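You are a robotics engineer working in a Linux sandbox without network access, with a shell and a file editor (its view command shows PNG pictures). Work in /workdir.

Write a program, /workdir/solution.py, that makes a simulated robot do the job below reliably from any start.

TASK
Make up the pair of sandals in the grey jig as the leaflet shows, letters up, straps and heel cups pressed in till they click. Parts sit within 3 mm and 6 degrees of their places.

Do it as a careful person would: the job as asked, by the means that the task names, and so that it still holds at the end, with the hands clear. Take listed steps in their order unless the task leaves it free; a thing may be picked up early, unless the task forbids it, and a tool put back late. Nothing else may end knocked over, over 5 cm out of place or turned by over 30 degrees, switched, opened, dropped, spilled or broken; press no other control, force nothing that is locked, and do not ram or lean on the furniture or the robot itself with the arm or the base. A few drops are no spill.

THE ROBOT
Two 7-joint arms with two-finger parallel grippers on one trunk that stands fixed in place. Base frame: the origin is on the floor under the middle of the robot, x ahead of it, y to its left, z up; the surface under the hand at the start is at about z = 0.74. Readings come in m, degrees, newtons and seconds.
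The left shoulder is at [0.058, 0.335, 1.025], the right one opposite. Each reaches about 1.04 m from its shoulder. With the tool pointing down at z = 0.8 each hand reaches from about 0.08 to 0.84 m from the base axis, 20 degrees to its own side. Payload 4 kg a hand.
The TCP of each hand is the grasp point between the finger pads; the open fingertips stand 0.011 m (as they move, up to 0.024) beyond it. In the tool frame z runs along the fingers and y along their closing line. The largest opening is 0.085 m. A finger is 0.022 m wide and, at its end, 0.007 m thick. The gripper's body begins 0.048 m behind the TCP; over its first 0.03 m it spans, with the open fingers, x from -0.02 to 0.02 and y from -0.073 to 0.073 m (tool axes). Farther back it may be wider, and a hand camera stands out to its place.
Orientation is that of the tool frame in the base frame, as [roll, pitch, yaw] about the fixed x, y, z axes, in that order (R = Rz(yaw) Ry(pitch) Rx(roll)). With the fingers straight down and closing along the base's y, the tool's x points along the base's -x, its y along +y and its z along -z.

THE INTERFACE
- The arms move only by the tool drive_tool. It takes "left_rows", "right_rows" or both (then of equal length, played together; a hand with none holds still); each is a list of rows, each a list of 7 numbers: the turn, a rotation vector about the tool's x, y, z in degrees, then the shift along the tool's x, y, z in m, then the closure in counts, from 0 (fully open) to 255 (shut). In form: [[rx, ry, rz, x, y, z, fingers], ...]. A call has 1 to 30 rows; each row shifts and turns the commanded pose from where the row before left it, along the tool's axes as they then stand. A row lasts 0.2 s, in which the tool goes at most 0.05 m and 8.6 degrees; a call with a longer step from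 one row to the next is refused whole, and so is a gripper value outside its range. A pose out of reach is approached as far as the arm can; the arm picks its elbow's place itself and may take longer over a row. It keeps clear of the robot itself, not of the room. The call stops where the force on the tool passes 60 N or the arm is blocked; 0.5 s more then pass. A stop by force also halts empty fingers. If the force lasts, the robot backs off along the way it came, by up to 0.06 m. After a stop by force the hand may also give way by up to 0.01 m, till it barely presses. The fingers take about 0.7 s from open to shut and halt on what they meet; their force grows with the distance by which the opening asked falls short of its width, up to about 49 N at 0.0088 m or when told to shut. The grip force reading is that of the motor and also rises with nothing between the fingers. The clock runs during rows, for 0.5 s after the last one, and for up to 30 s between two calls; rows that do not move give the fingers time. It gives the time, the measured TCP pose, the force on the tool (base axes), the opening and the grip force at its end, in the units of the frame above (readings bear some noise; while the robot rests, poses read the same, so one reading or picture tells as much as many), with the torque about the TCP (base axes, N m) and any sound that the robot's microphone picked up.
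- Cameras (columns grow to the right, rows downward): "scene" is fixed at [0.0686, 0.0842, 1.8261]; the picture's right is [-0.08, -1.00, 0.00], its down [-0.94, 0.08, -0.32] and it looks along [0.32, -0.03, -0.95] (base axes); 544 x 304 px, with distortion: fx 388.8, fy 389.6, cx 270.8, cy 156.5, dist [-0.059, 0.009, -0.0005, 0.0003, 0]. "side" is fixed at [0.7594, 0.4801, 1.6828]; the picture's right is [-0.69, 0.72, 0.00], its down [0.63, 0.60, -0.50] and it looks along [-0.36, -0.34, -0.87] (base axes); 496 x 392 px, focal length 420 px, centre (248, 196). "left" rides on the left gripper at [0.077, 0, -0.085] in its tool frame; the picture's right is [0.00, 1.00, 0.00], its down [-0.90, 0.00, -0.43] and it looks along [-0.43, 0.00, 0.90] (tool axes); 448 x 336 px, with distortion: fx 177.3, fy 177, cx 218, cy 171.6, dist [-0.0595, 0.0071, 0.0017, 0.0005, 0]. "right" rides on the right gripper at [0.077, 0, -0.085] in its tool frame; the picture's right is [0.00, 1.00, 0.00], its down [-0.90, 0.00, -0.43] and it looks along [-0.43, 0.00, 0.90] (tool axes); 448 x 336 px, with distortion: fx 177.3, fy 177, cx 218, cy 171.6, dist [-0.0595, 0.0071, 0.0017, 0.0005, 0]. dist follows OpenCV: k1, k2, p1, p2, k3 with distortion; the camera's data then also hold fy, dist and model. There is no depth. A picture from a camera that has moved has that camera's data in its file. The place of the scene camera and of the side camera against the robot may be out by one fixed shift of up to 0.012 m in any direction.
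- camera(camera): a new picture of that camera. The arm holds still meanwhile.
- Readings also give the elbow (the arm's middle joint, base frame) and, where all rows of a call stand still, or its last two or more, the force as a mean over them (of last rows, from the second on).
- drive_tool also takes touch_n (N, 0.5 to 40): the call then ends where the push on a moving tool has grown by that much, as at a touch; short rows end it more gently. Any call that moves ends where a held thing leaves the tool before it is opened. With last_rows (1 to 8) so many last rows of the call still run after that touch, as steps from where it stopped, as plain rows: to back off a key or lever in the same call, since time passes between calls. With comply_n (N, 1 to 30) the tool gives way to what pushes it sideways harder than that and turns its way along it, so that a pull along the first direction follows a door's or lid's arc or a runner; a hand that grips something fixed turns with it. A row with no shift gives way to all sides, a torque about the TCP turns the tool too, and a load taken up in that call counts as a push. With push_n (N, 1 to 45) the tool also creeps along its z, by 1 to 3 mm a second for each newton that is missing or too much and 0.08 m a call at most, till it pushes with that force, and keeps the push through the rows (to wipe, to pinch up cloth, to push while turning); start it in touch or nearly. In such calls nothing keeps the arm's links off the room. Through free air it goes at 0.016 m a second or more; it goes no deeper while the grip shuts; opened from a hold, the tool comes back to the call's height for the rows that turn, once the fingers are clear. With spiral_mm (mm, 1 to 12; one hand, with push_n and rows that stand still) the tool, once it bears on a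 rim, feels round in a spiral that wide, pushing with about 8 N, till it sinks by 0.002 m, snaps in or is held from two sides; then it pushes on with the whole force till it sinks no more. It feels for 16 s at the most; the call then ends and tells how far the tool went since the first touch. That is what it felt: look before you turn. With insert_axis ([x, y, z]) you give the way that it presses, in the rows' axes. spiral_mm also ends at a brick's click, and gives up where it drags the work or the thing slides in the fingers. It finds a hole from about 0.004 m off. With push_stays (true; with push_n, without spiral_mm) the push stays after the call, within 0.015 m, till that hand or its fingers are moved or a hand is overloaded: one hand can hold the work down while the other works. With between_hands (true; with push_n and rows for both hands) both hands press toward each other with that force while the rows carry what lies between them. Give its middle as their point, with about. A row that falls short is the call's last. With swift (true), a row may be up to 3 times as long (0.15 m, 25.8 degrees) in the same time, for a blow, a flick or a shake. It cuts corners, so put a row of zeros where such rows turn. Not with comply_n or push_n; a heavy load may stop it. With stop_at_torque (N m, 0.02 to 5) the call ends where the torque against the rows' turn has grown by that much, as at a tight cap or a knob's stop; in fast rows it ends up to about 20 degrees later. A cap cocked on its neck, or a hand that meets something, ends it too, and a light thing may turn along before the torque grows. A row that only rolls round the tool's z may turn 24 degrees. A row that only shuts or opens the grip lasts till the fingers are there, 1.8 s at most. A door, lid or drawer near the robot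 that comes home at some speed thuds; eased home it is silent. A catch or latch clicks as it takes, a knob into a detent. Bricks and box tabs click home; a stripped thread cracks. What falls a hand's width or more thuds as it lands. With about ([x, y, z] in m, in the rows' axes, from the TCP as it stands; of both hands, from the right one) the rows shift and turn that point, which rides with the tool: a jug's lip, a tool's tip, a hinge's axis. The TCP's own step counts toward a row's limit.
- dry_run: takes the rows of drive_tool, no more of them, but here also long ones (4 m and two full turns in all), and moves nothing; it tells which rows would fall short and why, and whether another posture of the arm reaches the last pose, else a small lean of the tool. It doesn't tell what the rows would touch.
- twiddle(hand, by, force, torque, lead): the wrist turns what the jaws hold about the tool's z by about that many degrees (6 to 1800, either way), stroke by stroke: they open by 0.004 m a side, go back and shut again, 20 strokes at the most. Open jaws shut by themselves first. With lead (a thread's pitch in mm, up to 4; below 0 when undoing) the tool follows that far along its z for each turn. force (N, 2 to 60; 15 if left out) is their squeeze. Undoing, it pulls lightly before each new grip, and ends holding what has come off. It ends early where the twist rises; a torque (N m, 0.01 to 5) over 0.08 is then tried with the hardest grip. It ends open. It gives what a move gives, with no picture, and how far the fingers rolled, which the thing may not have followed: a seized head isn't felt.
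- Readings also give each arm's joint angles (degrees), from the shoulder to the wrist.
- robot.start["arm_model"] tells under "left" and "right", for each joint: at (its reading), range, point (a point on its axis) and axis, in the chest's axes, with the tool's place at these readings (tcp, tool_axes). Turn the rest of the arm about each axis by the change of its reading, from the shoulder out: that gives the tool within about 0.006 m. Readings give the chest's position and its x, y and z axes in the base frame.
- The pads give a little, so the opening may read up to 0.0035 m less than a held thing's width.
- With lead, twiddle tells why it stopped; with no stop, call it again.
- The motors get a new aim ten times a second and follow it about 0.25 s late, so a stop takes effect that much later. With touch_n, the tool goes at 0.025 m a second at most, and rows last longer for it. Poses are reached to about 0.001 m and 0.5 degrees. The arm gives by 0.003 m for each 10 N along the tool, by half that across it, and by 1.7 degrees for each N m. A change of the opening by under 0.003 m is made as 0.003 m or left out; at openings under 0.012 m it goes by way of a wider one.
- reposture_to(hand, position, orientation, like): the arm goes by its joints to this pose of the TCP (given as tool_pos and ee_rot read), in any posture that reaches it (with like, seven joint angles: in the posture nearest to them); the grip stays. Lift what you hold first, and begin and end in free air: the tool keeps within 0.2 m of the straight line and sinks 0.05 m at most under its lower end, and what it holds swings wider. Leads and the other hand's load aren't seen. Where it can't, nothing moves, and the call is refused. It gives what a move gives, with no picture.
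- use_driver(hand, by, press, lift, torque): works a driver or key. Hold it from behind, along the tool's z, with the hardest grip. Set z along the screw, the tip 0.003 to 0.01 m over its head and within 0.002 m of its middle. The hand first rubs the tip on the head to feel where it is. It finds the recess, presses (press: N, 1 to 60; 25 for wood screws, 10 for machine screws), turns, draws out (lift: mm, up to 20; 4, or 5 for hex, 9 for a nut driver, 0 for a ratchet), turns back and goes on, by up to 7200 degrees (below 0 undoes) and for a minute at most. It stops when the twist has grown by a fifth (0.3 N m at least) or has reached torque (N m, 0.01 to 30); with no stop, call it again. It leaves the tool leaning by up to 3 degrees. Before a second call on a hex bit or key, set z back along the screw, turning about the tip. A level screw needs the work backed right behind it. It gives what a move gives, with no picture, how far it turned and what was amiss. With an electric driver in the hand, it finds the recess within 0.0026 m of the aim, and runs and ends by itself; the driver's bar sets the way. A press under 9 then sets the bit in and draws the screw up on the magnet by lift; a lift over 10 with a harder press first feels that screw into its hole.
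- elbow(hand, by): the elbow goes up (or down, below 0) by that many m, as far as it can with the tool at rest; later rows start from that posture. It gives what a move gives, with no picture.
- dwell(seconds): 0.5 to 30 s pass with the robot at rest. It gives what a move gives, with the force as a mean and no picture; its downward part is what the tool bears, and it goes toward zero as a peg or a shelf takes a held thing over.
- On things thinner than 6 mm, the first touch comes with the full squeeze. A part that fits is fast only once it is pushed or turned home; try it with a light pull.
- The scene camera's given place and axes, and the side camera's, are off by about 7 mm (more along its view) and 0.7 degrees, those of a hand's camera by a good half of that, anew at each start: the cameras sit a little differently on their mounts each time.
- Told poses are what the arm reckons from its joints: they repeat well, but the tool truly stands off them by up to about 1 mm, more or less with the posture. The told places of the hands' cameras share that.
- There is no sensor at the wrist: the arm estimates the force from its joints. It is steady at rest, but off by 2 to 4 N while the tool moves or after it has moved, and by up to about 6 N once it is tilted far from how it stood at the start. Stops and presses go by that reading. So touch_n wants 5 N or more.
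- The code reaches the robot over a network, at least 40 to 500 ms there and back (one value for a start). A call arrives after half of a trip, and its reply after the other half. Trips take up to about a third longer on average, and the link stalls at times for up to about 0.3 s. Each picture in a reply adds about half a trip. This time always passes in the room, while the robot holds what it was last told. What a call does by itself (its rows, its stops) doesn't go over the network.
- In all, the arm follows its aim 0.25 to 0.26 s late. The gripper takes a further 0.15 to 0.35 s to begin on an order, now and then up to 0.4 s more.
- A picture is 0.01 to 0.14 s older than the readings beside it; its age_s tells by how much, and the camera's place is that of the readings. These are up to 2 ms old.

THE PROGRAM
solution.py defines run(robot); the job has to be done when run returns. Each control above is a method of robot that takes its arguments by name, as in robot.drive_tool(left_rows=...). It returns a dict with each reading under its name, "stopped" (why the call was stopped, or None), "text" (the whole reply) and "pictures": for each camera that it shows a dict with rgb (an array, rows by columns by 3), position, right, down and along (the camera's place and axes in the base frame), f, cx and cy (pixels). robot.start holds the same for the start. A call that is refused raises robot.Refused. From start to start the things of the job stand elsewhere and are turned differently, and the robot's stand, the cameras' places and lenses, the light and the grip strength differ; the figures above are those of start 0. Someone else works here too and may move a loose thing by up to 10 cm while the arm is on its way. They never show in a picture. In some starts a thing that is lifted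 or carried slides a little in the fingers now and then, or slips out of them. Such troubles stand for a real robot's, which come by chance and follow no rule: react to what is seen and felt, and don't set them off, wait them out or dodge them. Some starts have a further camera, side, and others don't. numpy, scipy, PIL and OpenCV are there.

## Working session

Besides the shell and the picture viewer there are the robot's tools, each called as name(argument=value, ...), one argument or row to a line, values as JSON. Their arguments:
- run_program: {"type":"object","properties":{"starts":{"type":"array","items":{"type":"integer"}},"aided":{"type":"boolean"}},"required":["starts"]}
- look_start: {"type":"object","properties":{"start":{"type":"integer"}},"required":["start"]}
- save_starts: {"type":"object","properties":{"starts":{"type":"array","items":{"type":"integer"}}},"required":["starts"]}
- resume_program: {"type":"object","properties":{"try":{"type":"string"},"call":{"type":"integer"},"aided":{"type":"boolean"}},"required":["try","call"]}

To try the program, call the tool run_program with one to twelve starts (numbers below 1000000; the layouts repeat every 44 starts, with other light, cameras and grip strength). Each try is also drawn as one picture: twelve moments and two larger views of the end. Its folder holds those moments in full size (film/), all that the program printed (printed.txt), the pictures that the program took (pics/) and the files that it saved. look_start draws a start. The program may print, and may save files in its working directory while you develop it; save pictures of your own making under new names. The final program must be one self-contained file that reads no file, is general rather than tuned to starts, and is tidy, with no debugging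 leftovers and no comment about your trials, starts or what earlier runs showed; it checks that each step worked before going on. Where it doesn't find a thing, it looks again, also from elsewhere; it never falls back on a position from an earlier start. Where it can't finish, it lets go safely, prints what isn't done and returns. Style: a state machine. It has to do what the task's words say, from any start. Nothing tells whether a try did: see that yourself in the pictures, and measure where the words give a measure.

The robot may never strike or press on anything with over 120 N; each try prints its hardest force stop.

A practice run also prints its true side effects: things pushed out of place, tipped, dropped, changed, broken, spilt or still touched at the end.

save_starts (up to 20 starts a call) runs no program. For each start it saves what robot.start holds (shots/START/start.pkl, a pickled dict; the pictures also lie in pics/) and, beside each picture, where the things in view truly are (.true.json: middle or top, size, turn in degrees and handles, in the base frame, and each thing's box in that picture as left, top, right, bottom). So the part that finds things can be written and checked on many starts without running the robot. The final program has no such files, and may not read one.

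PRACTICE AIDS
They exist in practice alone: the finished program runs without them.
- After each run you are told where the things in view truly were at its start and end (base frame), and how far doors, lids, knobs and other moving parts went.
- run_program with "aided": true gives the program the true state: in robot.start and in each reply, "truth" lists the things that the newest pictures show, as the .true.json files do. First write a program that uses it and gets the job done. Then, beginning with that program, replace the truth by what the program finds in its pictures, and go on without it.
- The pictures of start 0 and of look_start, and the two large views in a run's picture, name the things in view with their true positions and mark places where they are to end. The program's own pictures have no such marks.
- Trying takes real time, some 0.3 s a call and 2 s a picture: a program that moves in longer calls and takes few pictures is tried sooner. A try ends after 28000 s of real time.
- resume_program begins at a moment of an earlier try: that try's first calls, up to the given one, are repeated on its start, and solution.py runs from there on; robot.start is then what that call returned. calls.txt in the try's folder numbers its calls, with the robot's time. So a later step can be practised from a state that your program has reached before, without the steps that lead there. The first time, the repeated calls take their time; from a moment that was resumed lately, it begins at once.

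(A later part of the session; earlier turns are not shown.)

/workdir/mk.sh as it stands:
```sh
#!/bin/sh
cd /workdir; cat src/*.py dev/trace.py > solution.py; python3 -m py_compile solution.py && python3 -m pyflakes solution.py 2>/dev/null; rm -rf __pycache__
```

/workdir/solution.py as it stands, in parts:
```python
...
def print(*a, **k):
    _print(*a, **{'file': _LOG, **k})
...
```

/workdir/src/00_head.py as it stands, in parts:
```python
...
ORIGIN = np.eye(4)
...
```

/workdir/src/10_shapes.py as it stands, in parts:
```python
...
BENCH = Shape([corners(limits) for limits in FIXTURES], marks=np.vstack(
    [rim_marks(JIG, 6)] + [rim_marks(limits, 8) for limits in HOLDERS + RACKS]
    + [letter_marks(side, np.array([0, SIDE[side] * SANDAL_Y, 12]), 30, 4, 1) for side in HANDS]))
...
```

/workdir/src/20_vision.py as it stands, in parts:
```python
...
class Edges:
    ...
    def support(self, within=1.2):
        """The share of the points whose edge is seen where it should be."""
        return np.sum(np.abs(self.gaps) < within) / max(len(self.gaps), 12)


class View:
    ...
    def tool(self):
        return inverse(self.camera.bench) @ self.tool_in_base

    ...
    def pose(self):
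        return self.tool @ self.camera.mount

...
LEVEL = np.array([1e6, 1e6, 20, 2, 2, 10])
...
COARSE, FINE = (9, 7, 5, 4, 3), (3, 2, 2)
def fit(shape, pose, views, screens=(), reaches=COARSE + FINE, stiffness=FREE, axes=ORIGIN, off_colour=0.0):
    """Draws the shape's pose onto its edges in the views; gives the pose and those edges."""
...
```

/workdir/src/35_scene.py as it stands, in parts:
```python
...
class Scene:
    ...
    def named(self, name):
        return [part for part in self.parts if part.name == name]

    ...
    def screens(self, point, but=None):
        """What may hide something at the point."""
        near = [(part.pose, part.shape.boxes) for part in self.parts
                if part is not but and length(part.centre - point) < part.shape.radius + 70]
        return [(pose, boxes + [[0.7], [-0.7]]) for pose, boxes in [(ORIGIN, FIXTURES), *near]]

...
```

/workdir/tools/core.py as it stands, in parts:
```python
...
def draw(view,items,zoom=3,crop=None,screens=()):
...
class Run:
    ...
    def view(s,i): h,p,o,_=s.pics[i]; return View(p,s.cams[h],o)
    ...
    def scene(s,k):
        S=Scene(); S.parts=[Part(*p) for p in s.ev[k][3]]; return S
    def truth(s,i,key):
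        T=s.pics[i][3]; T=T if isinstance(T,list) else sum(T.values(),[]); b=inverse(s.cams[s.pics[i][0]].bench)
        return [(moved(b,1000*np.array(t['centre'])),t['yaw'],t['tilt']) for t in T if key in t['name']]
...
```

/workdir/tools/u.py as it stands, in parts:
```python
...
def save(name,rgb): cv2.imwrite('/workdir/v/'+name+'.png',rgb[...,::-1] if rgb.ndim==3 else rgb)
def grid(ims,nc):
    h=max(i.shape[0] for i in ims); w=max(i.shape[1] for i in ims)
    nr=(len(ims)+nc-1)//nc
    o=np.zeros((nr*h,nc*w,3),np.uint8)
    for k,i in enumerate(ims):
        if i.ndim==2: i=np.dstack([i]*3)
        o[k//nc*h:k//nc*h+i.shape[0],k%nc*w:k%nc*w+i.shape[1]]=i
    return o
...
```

```bash
cd /workdir; rm -rf dev/src_bak1; cp -r src dev/src_run026; cat > tools/E <<'EOF'
#!/bin/bash
# E run-prefix: the unusual events of each try
for d in /workdir/runs/$1*; do echo "== $(basename $d)"; awk '/^     #/{n=$1} /^CHOOSE/{s=$0; sub(/CHOOSE /,"",s); sub(/ of the /," ",s); sub(/ sandal/,"",s)} 
 /thud|left the|REFUSED|blocked|passed|LOST|^LAY_ASIDE|^SET_DOWN|^SURVEY|refit .* False|Traceback/{print n, s, substr($0,1,150)} 
 /refit .* True/{match($0,/moved [0-9.]+/); if(substr($0,RSTART+6,RLENGTH-6)+0>13) print n,s,substr($0,1,100)}
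 /hold sup/{split($0,a,/[][]/); split(a[2],b," "); split(a[4],c," "); if(b[1]^2+b[2]^2+b[3]^2>9||c[1]^2+c[2]^2+c[3]^2>36) print n,s,substr($0,1,75)}' $d/log.txt | sed -E 's/ +/ /g'; done
EOF
chmod +x tools/E; tools/E 026
```

```text
== 026_start15
#565 [yellow strap left] hold sup 0.79 slid [-3. -0.1 2.8] rot [-0. -2.9 0. ] -> [-30.7 473.4 
#718 [blue strap right] hold sup 0.68 slid [1.7 0.2 5.8] rot [ 0. -5.5 -0. ] -> [-21.2 -62.1 50
#767 [heel cup left] hold sup 0.84 slid [-2.4 0.1 2.7] rot [ 0. -0.4 -0.1] -> [-113.1 327.
#819 [heel cup right] hold sup 0.72 slid [-3.2 0.2 2.3] rot [-0. -0.7 -0.1] -> [-113. -363.
#822 [heel cup right] hold sup 0.54 slid [ 1.8 -0.1 -2.8] rot [-0. 2.9 -0.1] -> [-42.1 -62.4 
== 026_start16
== 026_start17
#233 [midsole right] LAY_ASIDE [midsole of the right sandal] right midsole [ -1. -62.8 34.5] r[ 0.2 -0.6 -0.1]
#478 [cushion right] hold sup 0.62 slid [ 3.6 -0. -5.7] rot [ 0. 6. -0.] -> [-58.4 -62.7 46
#500 [cushion right] SURVEY [cushion of the right sandal] cushion [-66.8 -61.2 33.9] r[10. 26.2 -5.1]
#605 [red strap left] refit red strap False sup 0.35 n3 moved 0.0/0 -> [-59.8 156.9 8.9] r[ 10.4 90.3 -13.7] err [ 1.3 -0.2 1.3]
#605 [red strap left] SURVEY [red strap of the left sandal] red strap [-59.8 156.9 8.9] r[ 10.4 90.3 -13.7]
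#657 [red strap left] refit red strap False sup 0.41 n3 moved 0.0/0 -> [-59.8 157.2 7.6] r[ 12.1 90.2 -12. ] err [1.3 0.1 0. ]
#657 [red strap left] SURVEY [red strap of the left sandal] red strap [-59.8 157.2 7.6] r[ 12.1 90.2 -12. ]
#1130 [heel cup left] hold sup 0.75 slid [-2.1 -0. 2.4] rot [-0.1 -0.5 0. ] -> [-134.4 117.
#1181 [heel cup right] hold sup 0.67 slid [-1.8 -0.1 2.7] rot [-0. 0.3 -0. ] -> [-112.9 -366.
#1184 [heel cup right] hold sup 0.72 slid [ 2.1 0. -3.7] rot [-0. -0.4 -0. ] -> [-46.1 -61.1 
== 026_start25
#585 [yellow strap left] hold sup 0.49 slid [ 2.9 -0.5 -2.7] rot [ 0. -0.6 0. ] -> [ 9.2 61.5 56
#601 [yellow strap left] LAY_ASIDE [yellow strap of the left sandal] yellow strap [13.5 64.7 53. ] r[0.3 0.5 0.3]
== 026_start27
#257 [midsole left] LAY_ASIDE [midsole of the left sandal] left midsole [-0.2 62. 35. ] r[ 0. -0.2 0.1]
#293 [midsole left] #293 328s l dr4 [ 78.7 291.8 61.1] t0 h-6 w57.2 g0 F[ 2. 2. -1.] j7 -11 stopped in row 4 (left hand): the held thing left the tool; 
#305 [midsole left] refit left midsole False sup 0.17 n3 moved 0.0/0 -> [ 50.3 292.1 46. ] r[ 0.4 -0.1 -0.4] err [ 1.2 0.3 26.1]
#375 [midsole right] #375 428s r dr4 [ 77.3 -291.7 60.6] t5 h5 w57.2 g0 F[ 0. 1. -2.] j7 -26 stopped in row 4 (right hand): the held thing left the tool; 
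#387 [midsole right] refit right midsole False sup 0.19 n3 moved 0.0/0 -> [ 50.1 -291.6 45.4] r[-0.1 0. 0.2] err [-0.8 0. 25.2]
#423 [midsole right] LAY_ASIDE [midsole of the right sandal] right midsole [ 0. -63.4 35.5] r[ 0. -0. 0.2]
#513 [footbed left] #513 567s l dr11 [ 44.8 161.2 59. ] t0 h-5 w60.0 g0 F[1. 2. 0.] j7 -26 stopped in row 8 (left hand): the held thing left the tool; 
#525 [footbed left] refit left footbed False sup 0.22 n3 moved 0.0/0 -> [ 16.6 161. 44.6] r[-0.1 0.2 0.4] err [ -5.5 -75.7 25.7]
#525 [footbed left] refit red strap False sup 0.16 n3 moved 0.0/0 -> [ 44.5 207.6 15. ] r[-70.1 -70. -69.2] err [2.4 5.4 0.1]
#798 [red strap right] hold sup 0.74 slid [-2.8 0.3 1.9] rot [ 0. -4.5 -0.1] -> [ 46. -61.7 
== 026_start28
#428 [cushion right] SURVEY [cushion of the right sandal] cushion [ -67.9 -186.6 11.3] r[ 126.8 0.1 -122.1]
#469 [cushion right] SURVEY [cushion of the right sandal] cushion [ -68.1 -186.2 10.8] r[-117.9 4. 132.2]
#959 [heel cup left] hold sup 0.56 slid [-2.2 -0. 2.4] rot [-0. -1. 0.] -> [-49.3 487.9 40
#962 [heel cup left] hold sup 0.46 slid [ 1.9 -0. -2.6] rot [-0. 2. 0.] -> [-42.8 61.3 58
== 026_start3
== 026_start36
#466 [red strap left] hold sup 0.72 slid [ 3.6 0.5 -0.9] rot [ 0. -2.6 0.1] -> [-126.3 115.
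#799 [heel cup left] hold sup 0.80 slid [-2.3 -0. 2.9] rot [ 0. -0.6 0. ] -> [-113.6 327.
#854 [heel cup right] hold sup 0.69 slid [ 2.2 -0.2 -3.5] rot [0. 0.6 0. ] -> [-47.5 -63.2 58
== 026_start5
== 026_start6
== 026_start7
== 026_start8
```

```bash
cd /workdir; tools/L 026_start17 212 236; echo; tools/L 026_start27 236 260;  echo; tools/L 026_start27 400 425; echo; tools/L 026_start25 574 604
```

```text
 #212 266s r dr5 {T10.0} [76.9 -292.2 46.4] t1 h5 w80.3 g0 F[2. -2. 1.] j7 -42 
 #213 268s r dr4 {T10.0} [78. -292.1 34.3] t0 h5 w80.3 g0 F[1. -2. 0.] j7 -43 
 #214 269s r dr4 [78. -292.2 34.6] t0 h5 w68.4 g29 F[1. -1. 0.] j7 -43 
 #215 271s r dr4 [77.5 -292.5 59.5] t0 h5 w68.4 g29 F[1. -2. -1.] j7 -42 
 hold sup 1.00 slid [0. -0.2 -0.1] rot [-0.1 -0. 0. ] -> [49.2 -292.8 44.6] r[0.1 -0.2 -0. ] err [0.5 -0.1 0.1]
CARRY [midsole r] right midsole [49.2 -292.8 44.6] r[0.1 -0.2 -0. ]
 #218 274s r dr8 [28.6 -61.5 51.7] t0 h5 w68.4 g29 F[1. -2. -1.] j7 -59 
ALIGN [midsole r] right midsole [49.2 -292.8 44.6] r[0.1 -0.2 -0. ]
 hold sup 1.00 slid [0. -0. -0.] rot [-0. 0. 0.] -> [0.9 -61.8 37.7] r[0.1 -0.1 -0. ] err [1. -0.2 0.3]
 goal off [0. 0. 0.] r[0. 0. 0.]
 #220 275s r dr1 [28.7 -62.6 49.4] t0 h5 w68.4 g29 F[2. -1. 0.] j7 -59 
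LOWER [midsole r] right midsole [0.9 -61.8 37.7] r[0.1 -0.1 -0. ]
 #221 276s r dr1 {T10.0} [28.4 -61.6 47.9] t0 h5 w68.4 g29 F[3. -2. 0.] j7 -59 
 #222 277s r dr5 {T10.0} [28.9 -62.2 43.6] t0 h5 w68.4 g29 F[-0. -1. 0.] j7 -59  5  TOUCH; the commanded pose now 
 #223 278s r dr1 [28.7 -62.7 49.5] t0 h5 w68.4 g30 F[1. -1. -1.] j7 -59 
ALIGN [midsole r] right midsole [0.9 -61.8 37.7] r[0.1 -0.1 -0. ]
 hold sup 1.00 slid [0. -0. 0.1] rot [0. 0.2 0. ] -> [0.2 -61.8 34.2] r[0.2 -0.4 -0.1] err [1.3 0.7 0.8]
 goal off [0. 0. 0.] r[0. 0. 0.]
 #225 279s r dr1 [27.1 -61.7 49.5] t0 h5 w68.4 g29 F[0. 1. 0.] j7 -59 
LOWER [midsole r] right midsole [0.2 -61.8 34.2] r[0.2 -0.4 -0.1]
 #226 280s r dr1 {T10.0} [28.2 -61.2 47.4] t0 h5 w68.4 g30 F[1. -1. 0.] j7 -59 
 #227 282s r dr5 {T10.0} [28.4 -61.3 43.2] t0 h5 w68.4 g29 F[1. -1. 2.] j7 -59  5  TOUCH; the commanded pose now 
 #228 282s r dr1 [26.9 -62.4 49.1] t0 h5 w68.4 g30 F[2. 0. -1.] j7 -59 
ALIGN [midsole r] right midsole [0.2 -61.8 34.2] r[0.2 -0.4 -0.1]
 hold sup 0.99 slid [0. -0. 0.] rot [-0. 0.1 0. ] -> [-1. -62.8 34.5] r[0.2 -0.6 -0.1] err [1.1 -0.2 0.1]
 goal off [-0.1 -0.4 -0. ] r[-0. 0. -0.]
 #230 284s r dr1 [27.8 -61.9 49.7] t0 h5 w68.4 g29 F[2. -1. -1.] j7 -58 
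LOWER [midsole r] right midsole [-1. -62.8 34.5] r[0.2 -0.6 -0.1]
 #231 284s r dr1 {T10.0} [28.6 -62.9 47.6] t0 h5 w68.4 g29 F[1. -0. -0.] j7 -58 
 #232 286s r dr5 {T10.0} [28.1 -62.2 42.4] t0 h6 w68.4 g30 F[0. -1. 1.] j7 -58  5  TOUCH; the commanded pose now 
 #233 287s r dr1 [28. -62.3 50. ] t0 h5 w68.4 g29 F[1. -2. -0.] j7 -58 
LAY_ASIDE [midsole r] right midsole [-1. -62.8 34.5] r[0.2 -0.6 -0.1]
 plan PARK right midsole right c6.2 w68+12 d-0.0 [27.1 -62.9 49.2] t0 h5 > [78.2 -190. 34.5] t0 h5
CARRY [midsole r] right midsole [-1. -62.8 34.5] r[0.2 -0.6 -0.1]
 #235 289s r dr6 [77.8 -190.7 49.9] t0 h5 w68.4 g30 F[-0. -2. 1.] j7 -48 
ALIGN [midsole r] right midsole [-1. -62.8 34.5] r[0.2 -0.6 -0.1]
 hold sup 1.00 slid [-0. -0. -0.] rot [-0. 0. 0.] -> [49.6 -190.5 35.7] r[-0.1 -0.1 -0.1] err [0.8 0.1 0.3]

 #236 277s l dr5 {T10.0} [77.3 292. 48. ] t0 h-5 w80.4 g0 F[0. 3. -0.] j7 -12 
 #237 278s l dr5 {T10.0} [78. 292.9 36.3] t0 h-5 w80.4 g0 F[1. 2. 0.] j7 -12 
 #238 280s l dr4 [78.1 292.7 36.7] t0 h-5 w68.4 g50 F[2. 1. 0.] j7 -12 
 #239 281s l dr4 [78.3 292.4 61.1] t0 h-5 w68.4 g51 F[3. 2. -1.] j7 -12 
 hold sup 0.99 slid [-0.2 -0.1 -0.3] rot [-0.1 0. 0.1] -> [49.9 292.8 45. ] r[0.3 -0.4 -0.2] err [1.7 -1. 0.1]
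CARRY [midsole l] left midsole [49.9 292.8 45. ] r[0.3 -0.4 -0.2]
 #242 284s l dr8 [28.6 62. 52.5] t0 h-5 w68.4 g50 F[2. 1. -0.] j7 -34 
ALIGN [midsole l] left midsole [49.9 292.8 45. ] r[0.3 -0.4 -0.2]
 hold sup 0.99 slid [-0. -0. -0.1] rot [-0.1 -0. 0. ] -> [0.5 62.1 37.3] r[-0.4 -0.2 0.1] err [1.3 -0.7 0.4]
 goal off [0. 0. 0.] r[0. 0. 0.]
 #244 285s l dr1 [28.7 61. 50.5] t0 h-5 w68.4 g51 F[1. 2. -0.] j7 -35 
LOWER [midsole l] left midsole [0.5 62.1 37.3] r[-0.4 -0.2 0.1]
 #245 286s l dr1 {T10.0} [28.8 62.6 48.6] t0 h-5 w68.4 g51 F[3. 0. -0.] j7 -35 
 #246 287s l dr5 {T10.0} [28.2 62.2 43.9] t0 h-5 w68.4 g50 F[1. 1. -0.] j7 -35  5  TOUCH; the commanded pose now 
 #247 288s l dr1 [28.9 60.6 51.1] t1 h-5 w68.4 g50 F[1. 2. -0.] j7 -34 
ALIGN [midsole l] left midsole [0.5 62.1 37.3] r[-0.4 -0.2 0.1]
 hold sup 1.00 slid [0. 0. -0.] rot [-0. 0. -0.] -> [0.1 60.7 35.6] r[-0. 0.3 0. ] err [2. -1.1 0.7]
 goal off [-0.3 0. 0. ] r[-0. -0. -0.]
 #249 289s l dr1 [28.1 62. 49.3] t0 h-5 w68.4 g50 F[2. 2. -1.] j7 -34 
LOWER [midsole l] left midsole [0.1 60.7 35.6] r[-0. 0.3 0. ]
 #250 290s l dr1 {T10.0} [28.1 61.9 48. ] t0 h-5 w68.4 g50 F[2. 3. -0.] j7 -34 
 #251 291s l dr5 {T10.0} [28.2 62.1 43.5] t0 h-5 w68.4 g50 F[2. 1. 0.] j7 -34  5  TOUCH; the commanded pose now 
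 #252 292s l dr1 [27.8 62. 49.4] t0 h-5 w68.4 g50 F[1. 2. -1.] j7 -34 
ALIGN [midsole l] left midsole [0.1 60.7 35.6] r[-0. 0.3 0. ]
 hold sup 1.00 slid [-0. 0. -0.] rot [-0. 0. -0.1] -> [-0.2 62. 35. ] r[0. -0.2 0.1] err [1.6 -0.8 1. ]
 goal off [-0.2 -0.2 0. ] r[-0. -0. -0.]
 #254 293s l dr1 [28.6 61.5 49.8] t0 h-5 w68.4 g50 F[1. 1. -1.] j7 -34 
LOWER [midsole l] left midsole [-0.2 62. 35. ] r[0. -0.2 0.1]
 #255 294s l dr1 {T10.0} [28.3 61.9 48.2] t0 h-5 w68.4 g50 F[1. 1. -0.] j7 -34 
 #256 295s l dr5 {T10.0} [28.9 61.5 44.2] t0 h-5 w68.4 g50 F[1. 2. 0.] j7 -34  5  TOUCH; the commanded pose now 
 #257 296s l dr1 [28.1 61. 50.2] t1 h-5 w68.4 g50 F[2. 0. -2.] j7 -34 
LAY_ASIDE [midsole l] left midsole [-0.2 62. 35. ] r[0. -0.2 0.1]
 plan PARK left midsole left c6.3 w68+12 d-0.0 [28.2 61.9 50.2] t0 h-5 > [78.4 291.3 35.1] t0 h-5
CARRY [midsole l] left midsole [-0.2 62. 35. ] r[0. -0.2 0.1]
 #259 298s l dr8 [77.6 292.5 50.3] t0 h-5 w68.4 g50 F[1. 1. -1.] j7 -11 
ALIGN [midsole l] left midsole [-0.2 62. 35. ] r[0. -0.2 0.1]
 hold sup 0.99 slid [-0. 0. -0.] rot [-0. 0. -0.1] -> [49. 292.6 34.6] r[-0.1 -0.1 0.2] err [1.9 -1.2 0.7]

 #401 453s r dr1 [74. -292.5 61.4] t5 h-176 w81.2 g0 F[-3. -2. -1.] j7 144 
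 #402 455s r dr5 {T10.0} [76.2 -291.8 47.3] t5 h-176 w81.2 g0 F[-0. -1. -0.] j7 144 
 #403 456s r dr5 {T10.0} [77.7 -291.8 34.1] t5 h-176 w81.2 g0 F[0. 0. -0.] j7 143 
 #404 458s r dr4 [77.7 -292. 34.5] t5 h-176 w68.4 g50 F[-0. 0. 2.] j7 144 
 #405 459s r dr4 [77.4 -290.8 59.8] t5 h-176 w68.4 g50 F[-2. -1. -1.] j7 144 
 hold sup 1.00 slid [0.3 -0.2 0.1] rot [0.3 0.1 -0. ] -> [49.8 -290.7 45.4] r[0.1 0. -1.2] err [-1.1 -0.1 0.2]
CARRY [midsole r] right midsole [49.8 -290.7 45.4] r[0.1 0. -1.2]
 #408 462s r dr8 [28.6 -63.8 50.6] t5 h-175 w68.4 g50 F[-2. -0. -1.] j7 130 
ALIGN [midsole r] right midsole [49.8 -290.7 45.4] r[0.1 0. -1.2]
 hold sup 1.00 slid [0.1 0. 0. ] rot [0.2 -0. -0. ] -> [0.2 -63.7 36.5] r[-0.2 -0. 0.1] err [-0.5 -0. 0.2]
 goal off [0. 0. 0.] r[0. 0. 0.]
 #410 463s r dr1 [27.5 -61.7 49.1] t5 h-175 w68.4 g49 F[-1. 1. -1.] j7 130 
LOWER [midsole r] right midsole [0.2 -63.7 36.5] r[-0.2 -0. 0.1]
 #411 465s r dr1 {T10.0} [27.3 -61. 46.7] t5 h-175 w68.4 g50 F[-3. 0. 0.] j7 130 
 #412 466s r dr4 {T10.0} [27.2 -61.8 43.7] t5 h-175 w68.4 g50 F[-1. 0. 0.] j7 129  4  TOUCH; the commanded pose now 
 #413 467s r dr1 [28. -61.4 49.2] t5 h-175 w68.4 g50 F[0. -0. -1.] j7 130 
ALIGN [midsole r] right midsole [0.2 -63.7 36.5] r[-0.2 -0. 0.1]
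 hold sup 1.00 slid [0. 0. 0.] rot [0.1 0. 0. ] -> [0.4 -61.3 34.8] r[-0.4 -0.2 -0.2] err [-0.4 -0.7 0.6]
 goal off [0. 0. 0.] r[0. 0. 0.]
 #415 468s r dr1 [27.7 -62.8 49.5] t5 h-175 w68.4 g50 F[1. -1. -0.] j7 130 
LOWER [midsole r] right midsole [0.4 -61.3 34.8] r[-0.4 -0.2 -0.2]
 #416 469s r dr1 {T10.0} [28. -61.3 46.9] t5 h-175 w68.4 g50 F[-1. 0. -3.] j7 130 
 #417 470s r dr4 {T10.0} [28.3 -61.1 44.2] t5 h-175 w68.4 g50 F[0. 0. -1.] j7 130  4  TOUCH; the commanded pose now 
 #418 471s r dr1 [27.8 -63.3 49.7] t5 h-175 w68.4 g49 F[-1. 0. -2.] j7 130 
ALIGN [midsole r] right midsole [0.4 -61.3 34.8] r[-0.4 -0.2 -0.2]
 hold sup 1.00 slid [0. 0. -0.] rot [0.1 0. 0. ] -> [0. -63.4 35.5] r[0. -0. 0.2] err [-0.7 -0.8 0.2]
 goal off [0. 0. 0.] r[0. 0. 0.]
 #420 472s r dr1 [27.6 -62.2 49.4] t5 h-175 w68.4 g50 F[0. -0. -0.] j7 130 
LOWER [midsole r] right midsole [0. -63.4 35.5] r[0. -0. 0.2]
 #421 473s r dr1 {T10.0} [28.1 -62. 47. ] t5 h-175 w68.4 g49 F[-1. 1. 0.] j7 130 
 #422 474s r dr4 {T10.0} [28. -61.7 42.9] t5 h-175 w68.4 g50 F[-1. 1. -1.] j7 129  4  TOUCH; the commanded pose now 
 #423 475s r dr1 [28. -62.9 48.9] t5 h-175 w68.4 g50 F[-1. -0. -1.] j7 130 
LAY_ASIDE [midsole r] right midsole [0. -63.4 35.5] r[0. -0. 0.2]
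 plan PARK right midsole right c6.5 w68+12 d-0.0 [28. -63.4 49.7] t5 h-175 > [78. -190.1 34.2] t5 h-175
CARRY [midsole r] right midsole [0. -63.4 35.5] r[0. -0. 0.2]
 #425 477s r dr6 [77.7 -190. 50.8] t5 h-175 w68.4 g50 F[-1. -1. -2.] j7 141 
ALIGN [midsole r] right midsole [0. -63.4 35.5] r[0. -0. 0.2]

 #575 872s l dr3 [-170.4 28.8 53.6] t35 h-116 w19.2 g0 F[-0. -3. -2.] j7 -146 
 plan FIT yellow strap left c2.9 w7+12 d2.2 [-177.9 13.3 29. ] t35 h-116 > [-8. 79.8 59.5] t58 h168
PICK [yellow strap l] yellow strap [-161.5 -13. 8.1] r[-67.2 71. 67. ]
 #577 874s l dr1 [-171.2 26.5 49.9] t35 h-116 w19.2 g0 F[1. -2. -3.] j7 -147 
 #578 876s l dr5 {T10.0} [-175.6 20.1 38.9] t35 h-116 w19.2 g0 F[1. -3. -2.] j7 -147 
 #579 878s l dr5 {T10.0} [-177.7 13.3 29.6] t35 h-116 w19.2 g0 F[0. -2. -2.] j7 -148 
 #580 880s l dr4 [-177.3 13.5 29.4] t35 h-116 w6.0 g37 F[1. -2. -3.] j7 -148 
 #581 882s l dr4 [-177.2 12.8 54.3] t35 h-116 w6.0 g36 F[1. -3. -4.] j7 -148 
 hold sup 0.55 slid [0.1 -0.2 0. ] rot [0.1 0. -0.1] -> [-160.7 -14. 32.2] r[-67.3 71. 67.1] err [-1.4 1.8 -2.7]
CARRY [yellow strap l] yellow strap [-160.7 -14. 32.2] r[-67.3 71. 67.1]
 #584 888s l dr20 [-8.7 79.2 82. ] t58 h167 w6.0 g36 F[-2. -2. 3.] j7 -134 
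ALIGN [yellow strap l] yellow strap [-160.7 -14. 32.2] r[-67.3 71. 67.1]
 hold sup 0.49 slid [2.9 -0.5 -2.7] rot [0. -0.6 0. ] -> [9.2 61.5 56. ] r[-0.3 -0.5 -0.5] err [-2.8 2. -0.6]
 goal off [0.1 2.2 0.2] r[0. 0. -0.]
 #586 890s l dr1 [-3.8 82.6 81. ] t58 h167 w6.0 g37 F[-3. -2. 2.] j7 -133 
 hold sup 0.51 slid [0. -0. -0.] rot [-0.1 -0. 0.1] -> [13.3 64.3 53.9] r[0.2 0.1 -0. ] err [-2.7 2.8 -0.7]
 goal off [0. 2.3 -0. ] r[0. -0. -0.1]
 #588 892s l dr1 [-4. 82.3 81.2] t58 h167 w6.0 g37 F[-3. -2. 2.] j7 -133 
LOWER [yellow strap l] yellow strap [13.3 64.3 53.9] r[0.2 0.1 -0. ]
 #589 893s l dr1 {T10.0} [-3.9 82.4 79.1] t58 h168 w5.6 g36 F[-1. -2. 3.] j7 -134 
 #590 895s l dr7 {T10.0} [-4.3 81.9 76.5] t58 h168 w6.0 g37 F[-4. -3. 4.] j7 -135  4  TOUCH; the commanded pose now 
 #591 896s l dr1 [-4.2 83.3 81.1] t57 h168 w5.6 g37 F[-2. -3. 2.] j7 -133 
ALIGN [yellow strap l] yellow strap [13.3 64.3 53.9] r[0.2 0.1 -0. ]
 hold sup 0.49 slid [-0. 0.1 -0. ] rot [-0.1 0. 0. ] -> [12.8 65.1 54.1] r[0.3 0.3 0.1] err [-3.1 2.5 -0.5]
 goal off [0. 2.2 0.2] r[0. -0. -0.1]
 #593 898s l dr1 [-3.5 81.8 81.2] t57 h168 w5.6 g36 F[-2. -2. 2.] j7 -133 
LOWER [yellow strap l] yellow strap [12.8 65.1 54.1] r[0.3 0.3 0.1]
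 #594 899s l dr1 {T10.0} [-5.1 82. 79.2] t58 h167 w5.6 g37 F[-2. -3. 3.] j7 -134 
 #595 901s l dr7 {T10.0} [-4.3 81.6 77.1] t58 h168 w5.6 g37 F[-3. -3. 2.] j7 -135  4  TOUCH; the commanded pose now 
 #596 902s l dr1 [-3.4 82.4 80.3] t57 h168 w5.6 g37 F[-3. -2. 3.] j7 -132 
ALIGN [yellow strap l] yellow strap [12.8 65.1 54.1] r[0.3 0.3 0.1]
 hold sup 0.52 slid [0. -0. -0.] rot [-0. -0. -0.] -> [13.5 64.7 53. ] r[0.3 0.5 0.3] err [-3.4 2.2 -0.6]
 goal off [0. 2. 0.2] r[0. -0. -0.]
 #598 904s l dr1 [-4.5 81.9 81.6] t58 h167 w5.6 g36 F[-2. -2. 3.] j7 -133 
LOWER [yellow strap l] yellow strap [13.5 64.7 53. ] r[0.3 0.5 0.3]
 #599 906s l dr1 {T10.0} [-3.8 81.9 80.5] t58 h168 w5.6 g37 F[-2. -2. 3.] j7 -134 
 #600 907s l dr8 {T10.0} [-4.3 81.5 77. ] t58 h168 w5.6 g37 F[-2. -2. 2.] j7 -134  5  TOUCH; the commanded pose now 
 #601 908s l dr1 [-4.5 82.2 81.2] t58 h167 w5.6 g36 F[-2. -2. 2.] j7 -133 
LAY_ASIDE [yellow strap l] yellow strap [13.5 64.7 53. ] r[0.3 0.5 0.3]
 plan PARK yellow strap left c6.6 w7+12 d1.3 [-3.5 82.5 80.3] t57 h168 > [27.8 221.1 33.4] t35 h-113
CARRY [yellow strap l] yellow strap [13.5 64.7 53. ] r[0.3 0.5 0.3]
 #602 dry: left hand would fall short: row 9, 10 (row 9: joint 6, 7 at its end (1 is at the shoulder); short by 0.018 m and 35.0 degrees; another posture of the arm reaches the last pose)
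 #604 915s l dr20 [29.2 220.9 50. ] t35 h-114 w5.6 g37 F[1. -3. -2.] j7 -98 
ALIGN [yellow strap l] yellow strap [13.5 64.7 53. ] r[0.3 0.5 0.3]
```

```bash
cd /workdir; cat > dev/probe_spiral.py <<'EOF'
import numpy as np
from scipy.spatial.transform import Rotation
def run(robot):
    s=robot.start; h=max(('left','right'),key=lambda h:s[h+'_grasp_force'])
    R=Rotation.from_euler('xyz',s[h+'_ee_rot'],degrees=True).as_matrix(); g=255*(1-max(0,s[h+'_width']*1000-9)/85)
    r=robot.drive_tool(**{h+'_rows':[[0,0,0,0,0,0,g]]*3},push_n=8,spiral_mm=4,insert_axis=(-R[2]).tolist())
    print(h,np.round(1000*(np.array(r[h+'_tool_pos'])-s[h+'_tool_pos']),1),r[h+'_contact_force'],round(r['time']-s['time'],1),r['stopped'],'|',[l for l in r['text'].split('\n') if not l.startswith(('left_','right_','time','chest'))])
EOF
cp dev/probe_spiral.py solution.py; grep -n "^222\|^ *222" runs/026_start17/calls.txt | cut -c1-200
```

```text
222:222 277.2 s drive_tool
```

resume_program(
  try="026_start17",
  call=222,
)

```text
start 17: the program ran to its end; ended at 290 s after 1 calls; force stops 0; side effects: sd midsole r is still touched; picture: runs/027_start17/film.png
truly, at the start (base frame, m): left sandal outsole middle [0.535, 0.3, 0.77], turned 0.0 degrees; left sandal midsole middle [0.535, 0.402, 0.763], turned 0.0 degrees; left sandal footbed middle [0.535, 0.504, 0.764], turned 0.0 degrees; orange heel cushion middle [0.315, 0.561, 0.745], turned -62.0 degrees; right sandal outsole middle [0.535, -0.08, 0.77], turned 0.0 degrees; right sandal midsole middle [0.535, -0.182, 0.763], turned 0.0 degrees; right sandal footbed middle [0.535, -0.284, 0.764], turned 0.0 degrees; orange heel cushion middle [0.322, -0.237, 0.749], turned -7.0 degrees; red strap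 middle [0.429, 0.266, 0.747], turned -136.0 degrees; yellow strap middle [0.413, 0.568, 0.747], turned 26.0 degrees; blue strap middle [0.373, 0.388, 0.775], turned -90.0 degrees; green heel cup middle [0.34, 0.242, 0.764], turned -53.0 degrees; red strap middle [0.336, -0.006, 0.747], turned -71.0 degrees; yellow strap middle [0.353, -0.324, 0.757], turned -120.0 degrees; blue strap middle [0.373, -0.172, 0.775], turned -90.0 degrees; green heel cup middle [0.373, -0.235, 0.768], turned -90.0 degrees
truly, at the end (base frame, m): left sandal outsole middle [0.484, 0.173, 0.762], turned 0.0 degrees; left sandal midsole middle [0.484, 0.173, 0.761], turned 0.0 degrees; left sandal footbed middle [0.535, 0.504, 0.764], turned 0.0 degrees; orange heel cushion middle [0.315, 0.561, 0.745], turned -62.0 degrees; right sandal outsole middle [0.485, 0.048, 0.762], turned 0.0 degrees; right sandal midsole middle [0.485, 0.049, 0.772], turned 0.0 degrees; right sandal footbed middle [0.535, -0.284, 0.764], turned 0.0 degrees; orange heel cushion middle [0.322, -0.237, 0.749], turned -7.0 degrees; red strap middle [0.429, 0.266, 0.747], turned -136.0 degrees; yellow strap middle [0.413, 0.568, 0.747], turned 26.0 degrees; blue strap middle [0.373, 0.388, 0.775], turned -90.0 degrees; green heel cup middle [0.34, 0.242, 0.764], turned -53.0 degrees; red strap middle [0.336, -0.006, 0.747], turned -71.0 degrees; yellow strap middle [0.353, -0.324, 0.757], turned -120.0 degrees; blue strap middle [0.373, -0.172, 0.775], turned -90.0 degrees; green heel cup middle [0.373, -0.235, 0.768], turned -90.0 degrees
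left [  0.    0.7 -79.8] [0.1, 1.2, -1.3] 12.6 None | ["left joints allow a turn about the tool's z of: [220.0, -210.0]"]
```

resume_program(
  try="026_start25",
  call=590,
)

```text
start 25: the program ran to its end; ended at 913 s after 1 calls; force stops 0; side effects: sd middle l is still touched; picture: runs/028_start25/film.png
truly, at the start (base frame, m): left sandal outsole middle [0.485, 0.1, 0.77], turned 0.0 degrees; left sandal midsole middle [0.485, 0.202, 0.763], turned 0.0 degrees; left sandal footbed middle [0.482, 0.302, 0.764], turned 6.0 degrees; orange heel cushion middle [0.333, 0.03, 0.757], turned 21.0 degrees; right sandal outsole middle [0.485, -0.28, 0.77], turned 0.0 degrees; right sandal midsole middle [0.482, -0.379, 0.763], turned -3.0 degrees; right sandal footbed middle [0.477, -0.484, 0.764], turned -2.0 degrees; orange heel cushion middle [0.272, -0.36, 0.745], turned 172.0 degrees; red strap middle [0.323, 0.089, 0.766], turned -90.0 degrees; yellow strap middle [0.274, -0.096, 0.747], turned -118.0 degrees; blue strap middle [0.323, 0.188, 0.775], turned -90.0 degrees; green heel cup middle [0.323, 0.255, 0.768], turned -90.0 degrees; red strap middle [0.269, -0.196, 0.747], turned -55.0 degrees; yellow strap middle [0.362, -0.246, 0.752], turned 32.0 degrees; blue strap middle [0.323, -0.372, 0.775], turned -90.0 degrees; green heel cup middle [0.323, -0.435, 0.768], turned -90.0 degrees
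truly, at the end (base frame, m): left sandal outsole middle [0.435, -0.028, 0.762], turned 0.0 degrees; left sandal midsole middle [0.435, -0.028, 0.761], turned 0.0 degrees; left sandal footbed middle [0.435, -0.028, 0.768], turned 0.0 degrees; orange heel cushion middle [0.372, -0.028, 0.769], turned 35.0 degrees; right sandal outsole middle [0.435, -0.152, 0.762], turned 0.0 degrees; right sandal midsole middle [0.435, -0.152, 0.761], turned 0.0 degrees; right sandal footbed middle [0.435, -0.152, 0.768], turned -1.0 degrees; orange heel cushion middle [0.372, -0.151, 0.769], turned -166.0 degrees; red strap middle [0.481, -0.029, 0.776], turned 0.0 degrees; yellow strap middle [0.451, -0.032, 0.8], turned 170.0 degrees; blue strap middle [0.323, 0.188, 0.775], turned -90.0 degrees; green heel cup middle [0.323, 0.255, 0.768], turned -90.0 degrees; red strap middle [0.481, -0.152, 0.776], turned 180.0 degrees; yellow strap middle [0.362, -0.246, 0.752], turned 32.0 degrees; blue strap middle [0.323, -0.372, 0.775], turned -90.0 degrees; green heel cup middle [0.323, -0.435, 0.768], turned -90.0 degrees
left [-2.   0.1 -3.2] [-5.5, -4.6, 9.8] 17.5 None | ["left joints allow a turn about the tool's z of: [310.0, -40.0]", 'the left tool went since the first touch: [-0.0022, 0.0003, -0.0034]']
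```

```bash
cd /workdir; ./mk.sh; tools/P <<'EOF'
ims=[]
for d in sorted(glob.glob('/workdir/runs/026_*')):
    r=Run(os.path.basename(d)); out=[]; seen=set()
    for k,e in enumerate(r.ev):
        if e[0]=='hold' and 'midsole' in e[3][0][0] and r.ev[k-1][0]=='align' and e[3][0][0] not in seen:
            name=e[3][0][0]; seen.add(name); v=r.view(e[2]); S=r.scene(k-1); S.named(name)[0].pose=v.tool@e[4]; base=S.named(name.replace('mid','out'))[0]
            sc=S.screens(base.pose[:3,3],base); p,ed=fit(base.shape,base.pose,[v],sc,(5,4)+FINE,LEVEL); p2,ed2=fit(BENCH,ORIGIN,[v],S.screens(base.pose[:3,3]),(5,4)+FINE,LEVEL)
            T=r.truth(e[2],name.replace(' mid',' sandal out')); M=r.truth(e[2],name.replace(' mid',' sandal mid'))
            if not T: continue
            want=(T[0][0]-M[0][0]+S.named(name)[0].centre-base.pose[:3,3])[:2]
            print(r.n,name[0],'n%d sup %.2f'%(len(ed.gaps),ed.support()),'want',want,'sole',(p-base.pose)[:2,3]-want,'bench %.2f'%ed2.support(),(p2@base.pose-base.pose)[:2,3]-want)
            if r.n in(17,27): ims.append(draw(v,[(base.shape,p)],2,screens=sc))
save('a',grid(ims,2)[::1,::1])
EOF
```

```text
15 l n6 sup 0.33 want [-0.12  0.33] sole [-0.19 -0.37] bench 0.92 [-0.3  -0.12]
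15 r n8 sup 0.58 want [ 0.02 -0.07] sole [0.26 0.26] bench 0.91 [-0.38  0.07]
16 l n11 sup 0.92 want [0.88 1.04] sole [-0.05 -0.62] bench 0.92 [-0.91 -1.37]
16 r n10 sup 0.83 want [ 1.39 -0.48] sole [-0.63  0.04] bench 0.95 [-1.48  0.51]
17 l n10 sup 0.58 want [-0.24  0.54] sole [ 0.28 -0.16] bench 0.90 [ 0.02 -0.43]
17 r n6 sup 0.33 want [-1.08 -1.9 ] sole [0.94 1.89] bench 0.93 [0.69 1.72]
25 l n12 sup 0.92 want [-0.12  0.19] sole [0.26 0.08] bench 0.95 [ 0.4  -0.32]
25 r n6 sup 0.50 want [-0.97  0.18] sole [ 0.74 -0.4 ] bench 0.91 [ 0.73 -0.23]
27 l n8 sup 0.42 want [-1.54  0.18] sole [ 1.14 -0.18] bench 0.93 [ 1.06 -0.08]
27 r n2 sup 0.00 want [-1.77  0.26] sole [ 1.77 -0.26] bench 0.89 [0.75 0.27]
28 l n8 sup 0.42 want [ 0.71 -0.16] sole [-1.25  0.22] bench 0.91 [-0.94  0.11]
28 r n6 sup 0.50 want [-0.49 -0.08] sole [ 0.41 -0.03] bench 0.94 [ 0.34 -0.11]
3 l n7 sup 0.25 want [0.21 0.36] sole [-0.54 -0.16] bench 0.92 [-0.39 -0.11]
3 r n6 sup 0.17 want [ 1.34 -0.2 ] sole [-1.84  0.15] bench 0.96 [-1.5  -0.36]
36 l n8 sup 0.50 want [0.71 0.61] sole [-0.54 -0.64] bench 0.93 [-0.38 -0.14]
36 r n8 sup 0.58 want [0.68 0.04] sole [-0.67 -0.36] bench 0.90 [-0.92 -0.27]
5 l n8 sup 0.58 want [0.52 1.2 ] sole [-0.43 -1.2 ] bench 0.92 [-0.49 -1.03]
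5 r n5 sup 0.42 want [ 0.46 -0.01] sole [-0.9   0.14] bench 0.91 [-0.48  0.07]
6 l n11 sup 0.92 want [0.25 0.21] sole [-0.33 -0.2 ] bench 0.94 [-0.28 -0.12]
6 r n8 sup 0.42 want [ 0.36 -0.14] sole [-0.25 -0.09] bench 0.89 [-0.47 -0.08]
7 l n6 sup 0.33 want [-0.61  0.33] sole [ 0.46 -0.49] bench 0.91 [ 0.52 -0.2 ]
7 r n11 sup 0.75 want [-1.08 -0.64] sole [1.26 0.37] bench 0.91 [1.09 0.56]
8 l n11 sup 0.92 want [0.36 1.33] sole [-0.18 -0.86] bench 0.93 [-0.39 -1.29]
8 r n11 sup 0.83 want [ 0.06 -0.42] sole [0.27 0.87] bench 0.89 [-0.29  0.55]
```

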